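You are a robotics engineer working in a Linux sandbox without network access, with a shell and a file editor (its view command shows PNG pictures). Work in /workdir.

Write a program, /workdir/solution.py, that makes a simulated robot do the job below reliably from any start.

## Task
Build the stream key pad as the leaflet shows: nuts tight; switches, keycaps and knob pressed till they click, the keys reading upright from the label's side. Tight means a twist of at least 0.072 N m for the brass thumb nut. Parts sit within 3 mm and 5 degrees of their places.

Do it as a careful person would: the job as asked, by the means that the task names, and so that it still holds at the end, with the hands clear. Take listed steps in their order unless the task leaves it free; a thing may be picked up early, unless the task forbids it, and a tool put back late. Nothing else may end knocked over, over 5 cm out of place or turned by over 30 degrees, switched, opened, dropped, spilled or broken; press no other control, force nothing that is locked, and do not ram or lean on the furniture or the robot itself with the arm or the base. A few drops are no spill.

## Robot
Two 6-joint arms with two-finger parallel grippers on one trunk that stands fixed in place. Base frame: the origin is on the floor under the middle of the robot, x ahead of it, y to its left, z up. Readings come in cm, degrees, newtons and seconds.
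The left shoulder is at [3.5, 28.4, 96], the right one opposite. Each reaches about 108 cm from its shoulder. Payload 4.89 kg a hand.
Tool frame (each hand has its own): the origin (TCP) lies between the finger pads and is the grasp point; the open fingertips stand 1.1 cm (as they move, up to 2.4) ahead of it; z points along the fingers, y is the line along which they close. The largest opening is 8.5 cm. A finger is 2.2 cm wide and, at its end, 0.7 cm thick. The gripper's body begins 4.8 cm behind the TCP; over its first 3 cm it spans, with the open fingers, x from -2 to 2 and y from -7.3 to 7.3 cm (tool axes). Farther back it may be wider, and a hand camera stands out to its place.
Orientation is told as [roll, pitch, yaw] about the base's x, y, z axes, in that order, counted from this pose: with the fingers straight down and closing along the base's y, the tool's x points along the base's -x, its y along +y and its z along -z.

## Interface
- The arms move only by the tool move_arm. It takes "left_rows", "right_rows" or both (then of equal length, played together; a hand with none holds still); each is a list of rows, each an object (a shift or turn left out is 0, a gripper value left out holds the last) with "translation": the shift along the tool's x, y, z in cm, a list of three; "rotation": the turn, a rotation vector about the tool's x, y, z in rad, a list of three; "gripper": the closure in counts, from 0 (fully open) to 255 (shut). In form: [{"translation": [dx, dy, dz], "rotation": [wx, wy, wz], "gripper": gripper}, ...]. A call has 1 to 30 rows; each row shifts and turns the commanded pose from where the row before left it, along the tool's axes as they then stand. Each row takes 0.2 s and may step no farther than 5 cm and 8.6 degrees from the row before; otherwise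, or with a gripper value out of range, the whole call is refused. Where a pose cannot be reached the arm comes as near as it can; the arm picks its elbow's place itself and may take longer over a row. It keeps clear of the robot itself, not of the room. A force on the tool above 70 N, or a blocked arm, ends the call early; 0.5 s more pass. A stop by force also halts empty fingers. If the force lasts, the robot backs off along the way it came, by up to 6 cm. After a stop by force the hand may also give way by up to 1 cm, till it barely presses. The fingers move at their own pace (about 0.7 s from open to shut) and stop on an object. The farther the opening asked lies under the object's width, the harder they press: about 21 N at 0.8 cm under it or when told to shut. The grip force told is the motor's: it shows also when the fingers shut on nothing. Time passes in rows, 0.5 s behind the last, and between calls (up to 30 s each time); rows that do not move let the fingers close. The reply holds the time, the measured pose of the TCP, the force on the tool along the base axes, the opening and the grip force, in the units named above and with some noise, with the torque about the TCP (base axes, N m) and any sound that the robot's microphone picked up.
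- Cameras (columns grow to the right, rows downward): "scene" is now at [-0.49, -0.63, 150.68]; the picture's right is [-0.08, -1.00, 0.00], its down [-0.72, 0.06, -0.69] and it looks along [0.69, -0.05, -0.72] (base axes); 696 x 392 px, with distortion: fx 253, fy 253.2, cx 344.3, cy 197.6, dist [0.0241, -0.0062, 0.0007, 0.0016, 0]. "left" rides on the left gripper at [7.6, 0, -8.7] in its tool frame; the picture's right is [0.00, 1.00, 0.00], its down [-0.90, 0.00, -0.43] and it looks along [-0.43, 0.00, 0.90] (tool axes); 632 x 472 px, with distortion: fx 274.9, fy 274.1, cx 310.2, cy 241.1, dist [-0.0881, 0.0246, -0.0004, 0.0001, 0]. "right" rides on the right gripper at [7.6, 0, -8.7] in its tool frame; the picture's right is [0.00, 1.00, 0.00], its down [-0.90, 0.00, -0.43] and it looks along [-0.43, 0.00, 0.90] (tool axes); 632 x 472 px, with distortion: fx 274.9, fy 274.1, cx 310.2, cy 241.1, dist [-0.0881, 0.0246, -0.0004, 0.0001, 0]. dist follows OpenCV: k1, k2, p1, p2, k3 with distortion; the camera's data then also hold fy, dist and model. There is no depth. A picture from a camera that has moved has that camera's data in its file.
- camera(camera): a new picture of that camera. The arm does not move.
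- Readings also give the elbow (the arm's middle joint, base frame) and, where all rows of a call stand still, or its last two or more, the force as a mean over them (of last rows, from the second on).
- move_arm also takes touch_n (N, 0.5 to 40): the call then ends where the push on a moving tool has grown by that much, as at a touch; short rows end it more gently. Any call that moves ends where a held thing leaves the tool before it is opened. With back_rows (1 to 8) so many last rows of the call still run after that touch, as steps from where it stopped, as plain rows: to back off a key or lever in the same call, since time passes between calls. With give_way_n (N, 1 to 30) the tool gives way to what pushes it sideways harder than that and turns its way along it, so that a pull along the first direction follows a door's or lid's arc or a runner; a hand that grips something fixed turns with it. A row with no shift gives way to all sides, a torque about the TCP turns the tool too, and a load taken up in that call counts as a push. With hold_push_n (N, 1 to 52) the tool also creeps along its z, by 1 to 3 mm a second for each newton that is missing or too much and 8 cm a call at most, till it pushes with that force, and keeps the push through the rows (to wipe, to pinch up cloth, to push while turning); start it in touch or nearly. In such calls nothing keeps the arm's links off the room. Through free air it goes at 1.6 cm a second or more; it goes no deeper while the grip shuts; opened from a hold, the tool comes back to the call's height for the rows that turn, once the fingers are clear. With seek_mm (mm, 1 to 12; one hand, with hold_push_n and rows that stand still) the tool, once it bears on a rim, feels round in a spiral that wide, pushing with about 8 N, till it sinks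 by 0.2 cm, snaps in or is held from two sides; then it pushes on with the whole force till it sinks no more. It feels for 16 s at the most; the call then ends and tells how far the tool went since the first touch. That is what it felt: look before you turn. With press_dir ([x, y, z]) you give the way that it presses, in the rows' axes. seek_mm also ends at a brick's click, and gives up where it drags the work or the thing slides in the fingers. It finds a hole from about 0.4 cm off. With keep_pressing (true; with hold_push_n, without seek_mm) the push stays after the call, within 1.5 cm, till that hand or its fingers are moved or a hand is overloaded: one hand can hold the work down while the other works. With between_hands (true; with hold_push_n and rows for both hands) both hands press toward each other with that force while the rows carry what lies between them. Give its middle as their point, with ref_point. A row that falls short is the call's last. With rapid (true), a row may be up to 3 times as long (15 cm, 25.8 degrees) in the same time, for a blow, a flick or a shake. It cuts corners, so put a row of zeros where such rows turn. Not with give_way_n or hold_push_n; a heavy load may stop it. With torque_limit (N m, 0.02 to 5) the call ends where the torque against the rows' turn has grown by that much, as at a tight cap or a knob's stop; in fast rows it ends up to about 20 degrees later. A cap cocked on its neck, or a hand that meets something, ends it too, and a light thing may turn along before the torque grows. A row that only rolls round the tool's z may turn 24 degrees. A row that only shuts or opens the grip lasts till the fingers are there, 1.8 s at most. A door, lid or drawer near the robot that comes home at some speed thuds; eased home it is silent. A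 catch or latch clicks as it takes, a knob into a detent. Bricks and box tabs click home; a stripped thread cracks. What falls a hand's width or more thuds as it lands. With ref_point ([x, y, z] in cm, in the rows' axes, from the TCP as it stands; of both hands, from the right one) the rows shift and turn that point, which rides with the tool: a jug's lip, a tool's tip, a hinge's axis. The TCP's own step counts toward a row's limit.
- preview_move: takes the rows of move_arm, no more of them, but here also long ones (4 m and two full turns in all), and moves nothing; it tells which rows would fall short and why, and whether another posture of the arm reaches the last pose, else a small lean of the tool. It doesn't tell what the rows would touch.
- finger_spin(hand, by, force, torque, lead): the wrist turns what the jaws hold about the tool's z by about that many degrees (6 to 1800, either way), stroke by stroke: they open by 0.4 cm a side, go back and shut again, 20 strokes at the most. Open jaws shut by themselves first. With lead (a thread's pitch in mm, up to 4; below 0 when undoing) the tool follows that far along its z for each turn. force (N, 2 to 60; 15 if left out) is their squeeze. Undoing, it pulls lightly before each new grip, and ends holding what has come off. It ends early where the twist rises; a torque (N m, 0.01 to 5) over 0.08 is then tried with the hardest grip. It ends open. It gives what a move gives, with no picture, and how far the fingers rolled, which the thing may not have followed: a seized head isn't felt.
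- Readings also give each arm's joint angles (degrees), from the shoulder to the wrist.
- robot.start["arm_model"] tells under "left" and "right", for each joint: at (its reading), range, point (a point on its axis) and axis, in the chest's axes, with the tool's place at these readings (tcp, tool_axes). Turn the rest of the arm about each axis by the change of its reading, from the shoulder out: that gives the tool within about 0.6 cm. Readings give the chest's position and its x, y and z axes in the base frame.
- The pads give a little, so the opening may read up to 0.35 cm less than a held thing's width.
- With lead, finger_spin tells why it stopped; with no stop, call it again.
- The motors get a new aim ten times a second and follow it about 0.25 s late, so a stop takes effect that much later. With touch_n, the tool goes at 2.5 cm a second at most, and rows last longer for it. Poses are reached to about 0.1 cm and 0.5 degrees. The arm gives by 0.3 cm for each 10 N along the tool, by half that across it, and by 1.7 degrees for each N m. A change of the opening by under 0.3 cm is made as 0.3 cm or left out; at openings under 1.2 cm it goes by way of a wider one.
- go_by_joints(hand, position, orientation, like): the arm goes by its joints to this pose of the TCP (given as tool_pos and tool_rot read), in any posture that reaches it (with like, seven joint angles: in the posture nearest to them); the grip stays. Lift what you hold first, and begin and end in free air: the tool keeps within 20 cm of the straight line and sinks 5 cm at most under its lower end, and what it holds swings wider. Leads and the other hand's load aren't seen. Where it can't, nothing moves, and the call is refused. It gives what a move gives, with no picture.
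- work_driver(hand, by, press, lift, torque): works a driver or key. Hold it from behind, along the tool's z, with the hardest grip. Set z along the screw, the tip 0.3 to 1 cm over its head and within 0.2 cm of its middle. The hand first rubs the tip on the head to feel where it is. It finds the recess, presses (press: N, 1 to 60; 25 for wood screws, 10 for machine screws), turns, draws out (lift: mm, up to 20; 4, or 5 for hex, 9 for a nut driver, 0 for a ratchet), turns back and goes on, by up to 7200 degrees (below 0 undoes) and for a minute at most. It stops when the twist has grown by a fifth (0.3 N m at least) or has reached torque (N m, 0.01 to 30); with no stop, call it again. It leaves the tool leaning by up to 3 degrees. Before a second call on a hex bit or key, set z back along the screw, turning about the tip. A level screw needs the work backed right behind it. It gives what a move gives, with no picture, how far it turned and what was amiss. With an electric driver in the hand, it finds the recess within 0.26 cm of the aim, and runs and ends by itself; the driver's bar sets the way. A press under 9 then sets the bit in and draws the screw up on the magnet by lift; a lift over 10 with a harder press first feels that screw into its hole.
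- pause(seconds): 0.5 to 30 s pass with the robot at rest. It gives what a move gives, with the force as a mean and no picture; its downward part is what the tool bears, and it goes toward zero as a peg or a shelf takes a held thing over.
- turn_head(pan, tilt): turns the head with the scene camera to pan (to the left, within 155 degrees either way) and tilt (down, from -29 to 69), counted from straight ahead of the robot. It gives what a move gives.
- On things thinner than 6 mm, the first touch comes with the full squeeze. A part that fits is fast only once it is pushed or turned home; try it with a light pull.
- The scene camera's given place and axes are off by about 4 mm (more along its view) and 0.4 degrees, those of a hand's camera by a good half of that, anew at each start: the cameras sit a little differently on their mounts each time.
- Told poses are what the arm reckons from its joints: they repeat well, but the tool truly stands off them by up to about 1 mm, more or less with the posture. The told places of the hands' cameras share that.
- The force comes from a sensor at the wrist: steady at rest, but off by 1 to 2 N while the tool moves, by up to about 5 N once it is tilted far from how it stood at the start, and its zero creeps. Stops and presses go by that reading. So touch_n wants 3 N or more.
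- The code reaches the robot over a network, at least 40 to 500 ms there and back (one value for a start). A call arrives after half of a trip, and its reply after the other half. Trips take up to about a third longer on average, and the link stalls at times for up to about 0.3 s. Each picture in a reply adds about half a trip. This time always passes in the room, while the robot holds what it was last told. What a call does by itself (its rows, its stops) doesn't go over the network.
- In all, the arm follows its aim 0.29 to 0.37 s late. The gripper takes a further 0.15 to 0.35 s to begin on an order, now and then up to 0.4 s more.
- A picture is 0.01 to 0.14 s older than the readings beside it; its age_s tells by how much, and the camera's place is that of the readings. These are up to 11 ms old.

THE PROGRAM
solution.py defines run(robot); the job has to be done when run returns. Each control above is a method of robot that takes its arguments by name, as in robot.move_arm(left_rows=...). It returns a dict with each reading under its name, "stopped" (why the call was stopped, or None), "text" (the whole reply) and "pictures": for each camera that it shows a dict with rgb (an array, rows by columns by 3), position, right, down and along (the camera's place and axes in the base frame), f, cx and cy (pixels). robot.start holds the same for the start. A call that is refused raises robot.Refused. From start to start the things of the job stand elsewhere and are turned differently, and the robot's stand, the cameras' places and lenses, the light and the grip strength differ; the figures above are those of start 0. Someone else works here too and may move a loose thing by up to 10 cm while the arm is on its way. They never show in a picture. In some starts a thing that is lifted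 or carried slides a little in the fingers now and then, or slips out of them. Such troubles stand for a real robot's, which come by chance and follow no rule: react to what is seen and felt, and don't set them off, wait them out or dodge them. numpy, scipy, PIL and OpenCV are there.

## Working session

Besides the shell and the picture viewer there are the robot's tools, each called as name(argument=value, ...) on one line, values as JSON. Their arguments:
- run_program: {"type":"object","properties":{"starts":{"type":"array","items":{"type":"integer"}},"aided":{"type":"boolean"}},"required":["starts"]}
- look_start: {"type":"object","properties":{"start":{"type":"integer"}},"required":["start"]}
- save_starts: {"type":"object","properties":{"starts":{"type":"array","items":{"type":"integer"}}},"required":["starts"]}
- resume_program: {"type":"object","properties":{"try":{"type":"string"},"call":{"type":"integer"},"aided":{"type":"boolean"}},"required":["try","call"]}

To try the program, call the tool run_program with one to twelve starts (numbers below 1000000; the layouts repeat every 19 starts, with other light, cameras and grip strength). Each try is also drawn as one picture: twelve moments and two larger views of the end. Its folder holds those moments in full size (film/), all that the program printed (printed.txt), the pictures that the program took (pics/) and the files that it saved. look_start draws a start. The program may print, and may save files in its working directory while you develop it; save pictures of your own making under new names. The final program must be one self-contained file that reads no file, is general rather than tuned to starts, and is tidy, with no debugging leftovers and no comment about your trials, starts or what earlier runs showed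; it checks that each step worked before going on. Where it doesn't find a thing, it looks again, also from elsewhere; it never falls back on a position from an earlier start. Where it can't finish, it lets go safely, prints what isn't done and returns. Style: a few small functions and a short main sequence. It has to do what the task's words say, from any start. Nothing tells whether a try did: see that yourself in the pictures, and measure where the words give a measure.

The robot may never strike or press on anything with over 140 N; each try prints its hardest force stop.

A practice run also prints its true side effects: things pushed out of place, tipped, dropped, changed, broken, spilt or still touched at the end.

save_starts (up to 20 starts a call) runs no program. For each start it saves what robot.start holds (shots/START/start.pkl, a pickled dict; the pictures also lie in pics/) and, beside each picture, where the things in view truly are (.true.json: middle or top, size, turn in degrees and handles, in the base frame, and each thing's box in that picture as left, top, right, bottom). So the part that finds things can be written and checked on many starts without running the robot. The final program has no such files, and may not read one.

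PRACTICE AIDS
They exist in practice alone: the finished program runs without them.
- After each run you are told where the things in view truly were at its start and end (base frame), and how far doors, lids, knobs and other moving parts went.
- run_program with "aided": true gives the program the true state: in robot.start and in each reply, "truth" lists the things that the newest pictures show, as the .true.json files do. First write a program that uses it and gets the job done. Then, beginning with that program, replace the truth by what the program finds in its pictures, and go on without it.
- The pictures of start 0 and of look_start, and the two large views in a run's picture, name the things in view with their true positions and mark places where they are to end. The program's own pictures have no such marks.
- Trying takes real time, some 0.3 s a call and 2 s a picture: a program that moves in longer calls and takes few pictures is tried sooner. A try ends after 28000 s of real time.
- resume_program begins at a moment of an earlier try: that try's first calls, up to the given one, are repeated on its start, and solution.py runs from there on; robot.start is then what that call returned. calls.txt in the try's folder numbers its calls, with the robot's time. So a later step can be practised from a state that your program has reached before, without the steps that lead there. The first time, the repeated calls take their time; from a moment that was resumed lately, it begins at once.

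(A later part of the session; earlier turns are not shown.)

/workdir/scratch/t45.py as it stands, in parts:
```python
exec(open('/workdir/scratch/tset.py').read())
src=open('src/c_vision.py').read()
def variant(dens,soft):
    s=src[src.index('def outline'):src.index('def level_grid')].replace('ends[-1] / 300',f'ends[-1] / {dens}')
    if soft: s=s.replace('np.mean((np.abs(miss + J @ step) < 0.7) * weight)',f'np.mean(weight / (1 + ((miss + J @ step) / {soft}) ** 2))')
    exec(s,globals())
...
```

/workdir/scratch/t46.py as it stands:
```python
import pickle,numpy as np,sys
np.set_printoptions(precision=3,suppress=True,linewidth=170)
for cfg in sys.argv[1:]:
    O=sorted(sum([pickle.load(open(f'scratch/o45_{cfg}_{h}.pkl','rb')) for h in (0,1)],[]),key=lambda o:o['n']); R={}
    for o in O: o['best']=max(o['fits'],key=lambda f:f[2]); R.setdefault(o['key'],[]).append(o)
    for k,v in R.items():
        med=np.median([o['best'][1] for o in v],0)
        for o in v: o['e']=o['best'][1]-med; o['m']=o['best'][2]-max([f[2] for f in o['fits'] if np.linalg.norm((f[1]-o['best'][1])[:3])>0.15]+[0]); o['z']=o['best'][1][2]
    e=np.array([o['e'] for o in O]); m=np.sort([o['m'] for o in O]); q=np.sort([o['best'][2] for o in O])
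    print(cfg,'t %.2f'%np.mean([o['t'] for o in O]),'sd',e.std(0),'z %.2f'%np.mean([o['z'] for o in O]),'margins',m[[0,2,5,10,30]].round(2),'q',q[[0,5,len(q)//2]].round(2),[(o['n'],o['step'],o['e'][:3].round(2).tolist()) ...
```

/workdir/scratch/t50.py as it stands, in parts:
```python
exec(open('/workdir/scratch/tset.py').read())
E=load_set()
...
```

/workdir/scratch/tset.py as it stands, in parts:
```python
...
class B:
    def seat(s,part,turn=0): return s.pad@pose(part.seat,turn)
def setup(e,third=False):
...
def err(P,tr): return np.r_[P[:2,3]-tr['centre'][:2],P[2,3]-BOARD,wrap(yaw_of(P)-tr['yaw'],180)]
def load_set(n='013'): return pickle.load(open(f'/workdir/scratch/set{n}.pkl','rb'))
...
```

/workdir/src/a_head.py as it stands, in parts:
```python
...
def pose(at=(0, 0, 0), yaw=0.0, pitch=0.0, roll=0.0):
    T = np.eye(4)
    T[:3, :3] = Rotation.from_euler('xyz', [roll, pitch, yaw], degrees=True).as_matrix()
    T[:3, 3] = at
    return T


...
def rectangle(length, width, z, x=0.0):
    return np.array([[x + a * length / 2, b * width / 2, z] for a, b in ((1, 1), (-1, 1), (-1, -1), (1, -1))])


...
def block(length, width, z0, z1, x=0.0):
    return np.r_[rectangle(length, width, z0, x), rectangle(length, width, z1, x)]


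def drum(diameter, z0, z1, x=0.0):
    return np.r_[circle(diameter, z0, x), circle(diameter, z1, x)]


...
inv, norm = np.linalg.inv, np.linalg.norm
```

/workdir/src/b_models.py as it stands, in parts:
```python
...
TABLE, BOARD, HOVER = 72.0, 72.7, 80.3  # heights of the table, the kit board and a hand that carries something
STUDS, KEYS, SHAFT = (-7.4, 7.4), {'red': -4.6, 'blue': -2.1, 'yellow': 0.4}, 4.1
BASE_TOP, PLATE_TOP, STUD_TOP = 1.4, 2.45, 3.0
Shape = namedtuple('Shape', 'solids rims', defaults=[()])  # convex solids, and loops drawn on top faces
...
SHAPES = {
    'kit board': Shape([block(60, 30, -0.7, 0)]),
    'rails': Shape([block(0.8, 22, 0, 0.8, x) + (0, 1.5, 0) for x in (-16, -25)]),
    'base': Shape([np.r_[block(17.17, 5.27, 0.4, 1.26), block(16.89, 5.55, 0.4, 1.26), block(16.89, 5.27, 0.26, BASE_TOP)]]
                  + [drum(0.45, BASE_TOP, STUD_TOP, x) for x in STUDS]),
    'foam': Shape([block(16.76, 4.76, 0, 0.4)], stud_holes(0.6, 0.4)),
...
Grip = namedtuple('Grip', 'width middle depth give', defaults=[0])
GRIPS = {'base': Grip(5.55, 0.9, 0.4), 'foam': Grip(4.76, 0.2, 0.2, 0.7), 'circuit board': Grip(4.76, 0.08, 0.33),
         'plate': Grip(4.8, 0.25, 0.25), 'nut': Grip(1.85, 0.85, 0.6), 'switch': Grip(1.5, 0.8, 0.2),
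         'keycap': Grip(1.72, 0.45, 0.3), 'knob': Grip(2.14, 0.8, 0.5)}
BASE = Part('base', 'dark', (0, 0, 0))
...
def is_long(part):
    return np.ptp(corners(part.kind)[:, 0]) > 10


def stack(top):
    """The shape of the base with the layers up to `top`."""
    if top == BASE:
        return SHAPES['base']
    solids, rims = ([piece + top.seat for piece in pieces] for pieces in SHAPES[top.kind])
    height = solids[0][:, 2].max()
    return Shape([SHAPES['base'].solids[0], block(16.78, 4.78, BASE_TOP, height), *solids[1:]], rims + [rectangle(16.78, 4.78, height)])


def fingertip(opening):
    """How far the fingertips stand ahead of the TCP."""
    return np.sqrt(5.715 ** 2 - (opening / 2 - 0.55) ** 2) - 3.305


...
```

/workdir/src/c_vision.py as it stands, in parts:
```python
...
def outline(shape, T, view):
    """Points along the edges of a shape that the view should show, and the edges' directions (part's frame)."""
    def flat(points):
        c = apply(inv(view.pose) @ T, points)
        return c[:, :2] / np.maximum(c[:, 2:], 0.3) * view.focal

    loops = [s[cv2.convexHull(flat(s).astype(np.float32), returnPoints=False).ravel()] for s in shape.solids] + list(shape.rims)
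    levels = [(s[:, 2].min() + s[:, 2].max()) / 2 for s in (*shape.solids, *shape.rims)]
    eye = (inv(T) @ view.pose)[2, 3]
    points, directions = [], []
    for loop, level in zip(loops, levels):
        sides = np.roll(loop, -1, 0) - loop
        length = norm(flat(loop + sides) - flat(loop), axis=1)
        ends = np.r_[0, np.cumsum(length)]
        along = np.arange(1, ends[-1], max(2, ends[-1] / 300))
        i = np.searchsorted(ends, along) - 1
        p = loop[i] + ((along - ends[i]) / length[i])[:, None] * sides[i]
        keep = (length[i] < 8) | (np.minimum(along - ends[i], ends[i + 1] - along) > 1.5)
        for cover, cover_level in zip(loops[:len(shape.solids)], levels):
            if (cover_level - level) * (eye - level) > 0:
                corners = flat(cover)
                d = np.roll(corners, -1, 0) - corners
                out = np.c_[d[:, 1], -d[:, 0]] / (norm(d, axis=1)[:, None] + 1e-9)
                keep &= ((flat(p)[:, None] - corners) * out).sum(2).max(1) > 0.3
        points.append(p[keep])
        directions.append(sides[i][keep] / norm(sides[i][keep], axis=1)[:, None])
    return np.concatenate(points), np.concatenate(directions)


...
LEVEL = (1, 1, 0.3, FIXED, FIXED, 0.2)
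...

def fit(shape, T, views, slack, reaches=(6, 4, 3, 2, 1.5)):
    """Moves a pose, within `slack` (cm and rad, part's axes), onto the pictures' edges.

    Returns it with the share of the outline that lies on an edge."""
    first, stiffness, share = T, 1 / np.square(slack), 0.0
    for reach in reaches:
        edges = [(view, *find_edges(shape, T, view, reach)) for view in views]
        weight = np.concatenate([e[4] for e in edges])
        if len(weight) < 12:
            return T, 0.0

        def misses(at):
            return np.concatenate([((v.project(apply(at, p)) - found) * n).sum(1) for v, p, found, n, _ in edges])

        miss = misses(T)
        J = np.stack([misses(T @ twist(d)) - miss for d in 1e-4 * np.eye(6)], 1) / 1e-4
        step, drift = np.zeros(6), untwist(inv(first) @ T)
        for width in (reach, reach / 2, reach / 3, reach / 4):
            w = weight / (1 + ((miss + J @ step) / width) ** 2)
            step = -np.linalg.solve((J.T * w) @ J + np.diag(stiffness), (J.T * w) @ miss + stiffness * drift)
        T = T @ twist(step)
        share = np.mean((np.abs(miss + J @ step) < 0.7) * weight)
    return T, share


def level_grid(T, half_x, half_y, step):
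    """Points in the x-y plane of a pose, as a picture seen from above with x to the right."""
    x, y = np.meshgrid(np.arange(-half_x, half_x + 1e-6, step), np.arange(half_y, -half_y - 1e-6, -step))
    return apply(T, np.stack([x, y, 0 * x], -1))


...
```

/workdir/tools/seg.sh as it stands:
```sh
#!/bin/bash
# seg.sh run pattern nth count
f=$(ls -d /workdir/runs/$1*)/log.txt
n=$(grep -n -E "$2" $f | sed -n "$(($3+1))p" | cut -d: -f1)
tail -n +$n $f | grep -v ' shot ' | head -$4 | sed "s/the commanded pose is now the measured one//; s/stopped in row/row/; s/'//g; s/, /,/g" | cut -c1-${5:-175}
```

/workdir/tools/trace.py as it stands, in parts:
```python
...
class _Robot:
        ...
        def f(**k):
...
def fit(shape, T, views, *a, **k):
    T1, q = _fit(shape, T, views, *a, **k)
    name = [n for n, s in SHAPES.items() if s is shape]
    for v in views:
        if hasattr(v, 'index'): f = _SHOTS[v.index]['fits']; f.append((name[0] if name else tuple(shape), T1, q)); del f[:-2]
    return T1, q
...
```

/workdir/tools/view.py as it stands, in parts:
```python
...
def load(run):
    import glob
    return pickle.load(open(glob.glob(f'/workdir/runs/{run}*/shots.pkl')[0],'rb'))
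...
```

```bash
cd /workdir; cat > scratch/t51.py <<'E'
exec(open('/workdir/scratch/t45.py').read().split('def model')[0]); variant(120,1.0)
def model(parts,mode):
    top=[p for p in [BASE]+parts if is_long(p)][-1]
    if top==BASE: return SHAPES['base']
    s=SHAPES[top.kind]; h=top.seat[2]+s.solids[0][:,2].max()
    solids=[rectangle(16.78,4.78,h) if 'T' in mode else block(16.78,4.78,BASE_TOP,h)]+[q+top.seat for q in s.solids[1:]]
    rims=[r+top.seat for r in s.rims if np.ptp(r[:,0])<10]+([] if 'T' in mode else [rectangle(16.78,4.78,h)])
    if 'B' in mode: solids+=SHAPES['base'].solids[:1]
    if 'D' in mode: solids+=[drum(0.45,h,STUD_TOP,x) for x in STUDS]
    return Shape(solids,rims)
E=load_set(); half=int(sys.argv[1])
for mode in sys.argv[2:]:
    out=[]
    for n,e in enumerate(E):
        if n%2!=half or e['step']>2: continue
        b,part,vs,tr=setup(e)
        if tr is None: continue
        parts=b.mounted+([part] if e['kind']=='sits' else [])
        P=b.pad.copy(); P[2,3]=BOARD; t=time.time(); shape=model(parts,mode)
        fits=[((x,y),)+fit(shape,P@pose((x,y,0)),vs,LEVEL) for x,y in ((0,0),(0.4,0),(-0.4,0),(0,0.35),(0,-0.35),(0.8,0),(-0.8,0))]
        out.append(dict(n=n,key=(e['run'][-2:],e['shots'][0]['side'][0]),step=e['step'],kind=e['kind'],top=len(parts),fits=[(s,err(T,tr),q) for s,T,q in fits],t=time.time()-t))
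    pickle.dump(out,open(f'scratch/o45_L{mode}_{half}.pkl','wb'))
E
export OMP_NUM_THREADS=1; C="B BD TD TBD"; time (python3 scratch/t51.py 0 $C & python3 scratch/t51.py 1 $C; wait); python3 scratch/t46.py LB LBD LTD LTBD
python3 - <<'E'
import pickle,numpy as np
for cfg in 'LB LBD LTD LTBD'.split():
    O=sum([pickle.load(open(f'/workdir/scratch/o45_{cfg}_{h}.pkl','rb')) for h in (0,1)],[])
    for top in range(4):
        b=[max(o['fits'],key=lambda f:f[2]) for o in O if o['top']==top and o['key'][1]=='l']
        print(cfg,top,len(b),'z %.2f'%np.median([x[1][2] for x in b]),'q',np.sort([x[2] for x in b])[[0,1,2,len(b)//2]].round(2),end=' | ')
    print()
E
```

```text
LB t 0.21 sd [0.136 0.126 0.127 0.545] z -0.03 margins [0.   0.02 0.03 0.04 0.13] q [0.22 0.55 0.79] [(5, 2, [0.21, -0.31, 0.17]), (30, 2, [0.13, 0.19, 0.06]), (55, 0, [-0.13, -0.86, 0.14]), (63, 2, [0.11, -0.22, 0.27]), (85, 0, [0.64, 0.08, -0.52]), (86, 0, [0.7, -0.23, 0.51])]
LBD t 0.31 sd [0.127 0.126 0.117 0.443] z -0.03 margins [0.   0.01 0.02 0.05 0.13] q [0.21 0.55 0.78] [(5, 2, [0.21, -0.32, 0.17]), (30, 2, [0.11, 0.21, 0.06]), (55, 0, [-0.13, -0.88, 0.15]), (63, 2, [0.03, -0.22, 0.38]), (85, 0, [0.54, -0.03, -0.34]), (86, 0, [0.69, -0.23, 0.51])]
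LTD t 0.19 sd [0.172 0.119 0.11  0.687] z -0.03 margins [0.   0.01 0.03 0.04 0.15] q [0.26 0.54 0.77] [(5, 2, [0.34, -0.3, 0.12]), (30, 2, [0.34, 0.33, -0.16]), (55, 0, [-0.73, -0.02, -0.11]), (63, 2, [0.17, -0.36, 0.17]), (84, 0, [-0.16, -0.0, -0.09]), (85, 0, [0.55, -0.51, 0.03])]
LTBD t 0.24 sd [0.141 0.138 0.128 0.601] z -0.04 margins [0.   0.01 0.04 0.07 0.16] q [0.3  0.52 0.77] [(5, 2, [0.21, -0.31, 0.21]), (30, 2, [0.33, 0.32, -0.06]), (55, 0, [-0.1, -0.84, 0.09]), (63, 2, [0.16, -0.36, 0.17]), (85, 0, [0.53, -0.07, -0.55]), (86, 0, [0.69, -0.23, 0.57])]
LB 0 16 z -0.09 q [0.74 0.77 0.82 0.89] | LB 1 23 z -0.07 q [0.22 0.5  0.65 0.81] | LB 2 21 z 0.01 q [0.55 0.58 0.61 0.72] | LB 3 11 z 0.01 q [0.39 0.46 0.55 0.57] | 
LBD 0 16 z -0.09 q [0.74 0.77 0.82 0.89] | LBD 1 23 z -0.07 q [0.21 0.46 0.65 0.8 ] | LBD 2 21 z -0.00 q [0.55 0.56 0.58 0.71] | LBD 3 11 z 0.04 q [0.38 0.45 0.55 0.57] | 
LTD 0 16 z -0.09 q [0.74 0.77 0.82 0.89] | LTD 1 23 z -0.07 q [0.26 0.41 0.64 0.82] | LTD 2 21 z 0.02 q [0.55 0.56 0.62 0.73] | LTD 3 11 z 0.06 q [0.36 0.49 0.54 0.57] | 
LTBD 0 16 z -0.09 q [0.74 0.77 0.82 0.89] | LTBD 1 23 z -0.08 q [0.3  0.44 0.6  0.77] | LTBD 2 21 z -0.02 q [0.52 0.54 0.56 0.67] | LTBD 3 11 z 0.05 q [0.36 0.49 0.54 0.58] | 
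real	0m39.107s
user	1m17.120s
sys	0m0.378s
```

```bash
cd /workdir; cat >> scratch/tset.py <<'E'
_ls=load_set
def load_set(n='013'):
    E=_ls(n)
    for i,e in enumerate(E):
        if e['line'].startswith('sits'): e['prior']=E[i-1]['result']
    return E
E
export OMP_NUM_THREADS=1; C="B BD TD TBD"; (python3 scratch/t51.py 0 $C & python3 scratch/t51.py 1 $C; wait); python3 scratch/t46.py LB LBD LTD LTBD
cat > scratch/t52.py <<'E'
import pickle,numpy as np,sys
for cfg in sys.argv[1:]:
    O=sum([pickle.load(open(f'/workdir/scratch/o45_{cfg}_{h}.pkl','rb')) for h in (0,1)],[])
    for top in range(4):
        b=[max(o['fits'],key=lambda f:f[2]) for o in O if o['top']==top and o['key'][1]=='l']
        print(cfg,top,len(b),'z %.2f'%np.median([x[1][2] for x in b]),'q',np.sort([x[2] for x in b])[[0,1,2,len(b)//2]].round(2),end=' | ')
    print()
E
python3 scratch/t52.py LB LBD LTD LTBD
```

```text
LB t 0.20 sd [0.086 0.05  0.073 0.159] z -0.05 margins [0.05 0.06 0.09 0.1  0.18] q [0.3  0.73 0.83] [(85, 0, [0.14, 0.26, -0.0]), (86, 0, [0.7, -0.23, 0.53])]
LBD t 0.26 sd [0.086 0.049 0.073 0.155] z -0.05 margins [0.06 0.09 0.09 0.11 0.19] q [0.3  0.71 0.82] [(85, 0, [0.13, 0.26, -0.0]), (86, 0, [0.7, -0.23, 0.53])]
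LTD t 0.22 sd [0.086 0.049 0.078 0.189] z -0.04 margins [0.   0.03 0.06 0.12 0.21] q [0.3  0.73 0.83] [(85, 0, [0.1, 0.24, 0.0]), (86, 0, [0.7, -0.23, 0.54])]
LTBD t 0.26 sd [0.087 0.042 0.073 0.19 ] z -0.05 margins [0.02 0.09 0.12 0.14 0.19] q [0.3  0.67 0.81] [(85, 0, [0.21, 0.18, 0.18]), (86, 0, [0.7, -0.23, 0.53])]
LB 0 16 z -0.09 q [0.74 0.77 0.82 0.89] | LB 1 23 z -0.07 q [0.52 0.75 0.77 0.83] | LB 2 21 z -0.00 q [0.67 0.72 0.73 0.81] | LB 3 11 z -0.06 q [0.65 0.75 0.8  0.84] | 
LBD 0 16 z -0.09 q [0.74 0.77 0.82 0.89] | LBD 1 23 z -0.07 q [0.51 0.73 0.76 0.82] | LBD 2 21 z -0.00 q [0.66 0.7  0.71 0.79] | LBD 3 11 z -0.06 q [0.65 0.74 0.8  0.83] | 
LTD 0 16 z -0.09 q [0.74 0.77 0.82 0.89] | LTD 1 23 z -0.08 q [0.43 0.73 0.74 0.84] | LTD 2 21 z 0.02 q [0.64 0.65 0.73 0.78] | LTD 3 11 z -0.04 q [0.73 0.79 0.84 0.89] | 
LTBD 0 16 z -0.09 q [0.74 0.77 0.82 0.89] | LTBD 1 23 z -0.07 q [0.34 0.65 0.71 0.81] | LTBD 2 21 z -0.03 q [0.61 0.67 0.67 0.77] | LTBD 3 11 z -0.06 q [0.67 0.74 0.81 0.83] | 
```

```bash
cd /workdir; cp -r src scratch/src_v2; python3 - <<'E'
import re
p='src/b_models.py'; s=open(p).read()
a=s.index('def stack(top)'); b=s.index('def fingertip')
s=s[:a]+'''def top_of(parts):
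    return [part for part in [BASE] + parts if is_long(part)][-1]


def stack(parts):
    """The shape of the base with some parts on it, without the edges that are easily taken for one another."""
    top = top_of(parts)
    if top == BASE:
        return SHAPES['base']
    height = top.seat[2] + SHAPES[top.kind].solids[0][:, 2].max()
    solids = [rectangle(16.8, 4.8, height)] + [drum(0.45, height, STUD_TOP, x) for x in STUDS]
    solids += [] if top.kind == 'plate' else SHAPES['base'].solids[:1]
    solids += [piece + part.seat for part in parts[parts.index(top):] for piece in SHAPES[part.kind].solids[part == top:3]]
    rims = [rim + part.seat for part in parts[parts.index(top):] for rim in SHAPES[part.kind].rims if np.ptp(rim[:, 0]) < 10]
    return Shape(solids, rims)


'''+s[b:]
s=s.replace("'switch': Grip(1.5, 0.8, 0.2)","'switch': Grip(1.5, 0.8, 0.15)")
open(p,'w').write(s)
p='src/c_vision.py'; s=open(p).read()
s=s.replace('ends[-1] / 300','ends[-1] / 120')
open(p,'w').write(s)
E
cat > scratch/t53.py <<'E'
exec(open('/workdir/scratch/tset.py').read())
src=open('src/c_vision.py').read(); s=src[src.index('def fit('):src.index('def level_grid')]
s=s.replace('share = np.mean((np.abs(miss + J @ step) < 0.7) * weight)','r=miss+J@step; g=weight/(1+r**2); jx=J[:,0]**2; share=np.array([np.mean((np.abs(r)<0.7)*weight),g.mean(),g@jx/jx.sum()])').replace('return T, 0.0','return T, np.zeros(3)'); exec(s)
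E=load_set(); half=int(sys.argv[1]); out=[]
for n,e in enumerate(E):
    if n%4!=half or n in (85,86): continue
    b,part,vs,tr=setup(e)
    parts=b.mounted+([part] if e['kind']=='sits' else [])
    P=b.pad.copy(); P[2,3]=BOARD; shape=stack(parts)
    T,q=max((fit(shape,P@pose((x,y,0)),vs,LEVEL) for x,y in ((0,0),(0.4,0),(-0.4,0))),key=lambda f:f[1][1])
    false=[fit(shape,T@pose((x,y,0),w),vs,LEVEL) for x,y,w in ((1.5,0,0),(-1.5,0,0),(2.5,0,0),(-2.5,0,0),(0,1.5,0),(0,-1.5,0),(1,1,10))]
    out.append((n,e['step'],len(parts),q,np.array([f[1]*(norm(f[0]-T)>0.3) for f in false])))
pickle.dump(out,open(f'scratch/o53_{half}.pkl','wb'))
E
export OMP_NUM_THREADS=1; (python3 scratch/t53.py 0 & python3 scratch/t53.py 1; wait); python3 - <<'E'
import pickle,numpy as np
np.set_printoptions(precision=2,suppress=True,linewidth=170)
O=sum([pickle.load(open(f'/workdir/scratch/o53_{h}.pkl','rb')) for h in (0,1)],[])
for lo,hi in ((0,0),(1,2),(3,5),(6,12)):
    o=[x for x in O if lo<=x[2]<=hi]
    for k,name in enumerate(('hard','soft','softx')):
        t=np.sort([x[3][k] for x in o]); fx=np.sort([x[4][:4,k].max() for x in o]); fy=np.sort([x[4][4:,k].max() for x in o])
        print(lo,hi,len(o),name,'true',t[[0,1,2,len(t)//2]],'false x',fx[[len(t)//2,-2,-1]],'false y',fy[[len(t)//2,-2,-1]])
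E
```

```text
0 0 10 hard true [0.68 0.73 0.74 0.83] false x [0.48 0.51 0.52] false y [0.22 0.48 0.51]
0 0 10 soft true [0.7  0.72 0.74 0.83] false x [0.47 0.52 0.52] false y [0.23 0.49 0.5 ]
0 0 10 softx true [0.49 0.52 0.57 0.67] false x [0.14 0.3  0.32] false y [0.36 0.43 0.44]
1 2 23 hard true [0.57 0.62 0.65 0.78] false x [0.51 0.54 0.57] false y [0.21 0.34 0.51]
1 2 23 soft true [0.64 0.68 0.69 0.81] false x [0.52 0.56 0.58] false y [0.24 0.38 0.51]
1 2 23 softx true [0.56 0.59 0.64 0.75] false x [0.19 0.25 0.29] false y [0.39 0.47 0.5 ]
3 5 43 hard true [0.53 0.53 0.66 0.79] false x [0.51 0.67 0.67] false y [0.22 0.28 0.4 ]
3 5 43 soft true [0.59 0.59 0.65 0.81] false x [0.52 0.66 0.68] false y [0.24 0.31 0.41]
3 5 43 softx true [0.54 0.59 0.61 0.78] false x [0.42 0.63 0.67] false y [0.27 0.42 0.42]
6 12 57 hard true [0.45 0.5  0.51 0.71] false x [0.46 0.67 0.67] false y [0.2  0.25 0.25]
6 12 57 soft true [0.59 0.6  0.61 0.75] false x [0.49 0.66 0.66] false y [0.24 0.31 0.31]
6 12 57 softx true [0.49 0.5  0.51 0.67] false x [0.38 0.52 0.52] false y [0.23 0.32 0.35]
```

```bash
cd /workdir; tools/seg.sh 013_start57 '^down' 5 14 250;  tools/seg.sh 013_start57 '^down' 8 10 250; grep -h -B1 '^clicked False' runs/013*/log.txt | cut -c1-250
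```

```text
down [0.0,-0.01,-0.09,-0.2,-0.1,-0.06]
  #275 768.1 r {hold_push_n: 6} [67.15,-2.99,77.75] [0.2,-0.1,15.5] F[-0.5,-1.0,4.8] Tz0.01 w1.44 24.0 
pushed 0.08
  #276 769.8 r {hold_push_n: 15} [67.19,-2.98,77.66] [0.2,-0.2,15.5] F[-3.1,-2.7,13.8] Tz0.0 w1.44 23.6 heard: snap
clicked True -0.01
  #277 770.8 r  [67.19,-2.98,77.66] [0.2,-0.2,15.5] F[-2.8,-2.8,13.5] Tz0.0 w1.44 23.3 
  #278 772.5 r  [67.18,-2.98,77.65] [0.2,-0.1,15.5] F[-0.3,-1.2,0.5] Tz0.01 w2.77 0.1 
  #279 773.8 r  [67.1,-2.98,79.48] [0.2,-0.1,15.5] F[-0.6,-0.4,1.0] Tz-0.02 w2.77 0.1 
  #280 774.9 r  [67.21,-2.95,80.15] [0.2,-0.1,15.5] F[0.1,0.2,0.9] Tz-0.01 w2.77 0.1 
  #281 776.2 r  [65.85,1.88,80.26] [-0.2,0.0,15.5] F[-0.5,0.1,0.9] Tz-0.01 w3.1 0.1 
  #283 777.9 r  [68.55,-7.83,80.18] [-0.2,0.0,15.5] F[-0.3,0.5,0.1] Tz0.0 w3.1 0.1 
track [0.05,-0.0,-0.0,0.0,-0.0,-0.23] 0.77 z 72.77
sits red switch [0.04,-0.01,-0.06,-0.0,0.0,0.37] 0.78 0.68 
  #285 779.4 r  [67.24,-2.93,80.01] [-0.1,0.0,15.0] F[0.9,0.1,0.3] Tz0.0 w0.0 27.1 
down [-0.04,0.01,-0.19,0.1,-0.1,-0.08]
  #388 933.8 l {hold_push_n: 6} [67.38,-2.89,78.5] [-0.2,-0.1,15.3] F[-1.2,0.2,5.4] Tz0.0 w1.73 24.6 
pushed 0.17
  #389 935.5 l {hold_push_n: 15} [67.36,-2.89,78.37] [-0.1,-0.1,15.3] F[-4.7,2.3,16.2] Tz0.0 w1.73 25.3 heard: snap
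clicked True 0.04
  #390 936.4 l  [67.36,-2.89,78.37] [-0.1,-0.1,15.3] F[-4.7,2.4,16.0] Tz0.0 w1.73 24.8 
  #391 938.1 l  [67.35,-2.88,78.38] [-0.1,-0.1,15.3] F[-0.1,-0.4,-0.6] Tz0.02 w3.02 0.1 
  #392 939.4 l  [67.33,-2.88,80.03] [-0.1,-0.1,15.3] F[-0.4,-0.2,-1.5] Tz-0.03 w3.02 0.0 
  #393 940.5 l  [67.31,-2.89,80.94] [-0.1,0.0,15.3] F[0.0,-0.8,-0.9] Tz-0.03 w3.02 0.1 
  #394 941.9 l  [66.02,1.98,80.32] [-0.1,-0.1,15.4] F[-0.2,-0.6,-0.1] Tz-0.03 w3.02 0.0 
  #536 1228.9 l {'hold_push_n': 24} [75.52,5.31,78.05] [-0.1,-0.3,-44.4] F[-2.6,-0.5,23.9] Tz0.01 w1.79 39.7 
clicked False -0.17
--
  #357 1072.2 l {'hold_push_n': 24} [77.03,-6.02,77.58] [-0.1,0.0,44.6] F[-7.3,4.9,24.6] Tz0.0 w1.56 21.4 
clicked False -0.06
```

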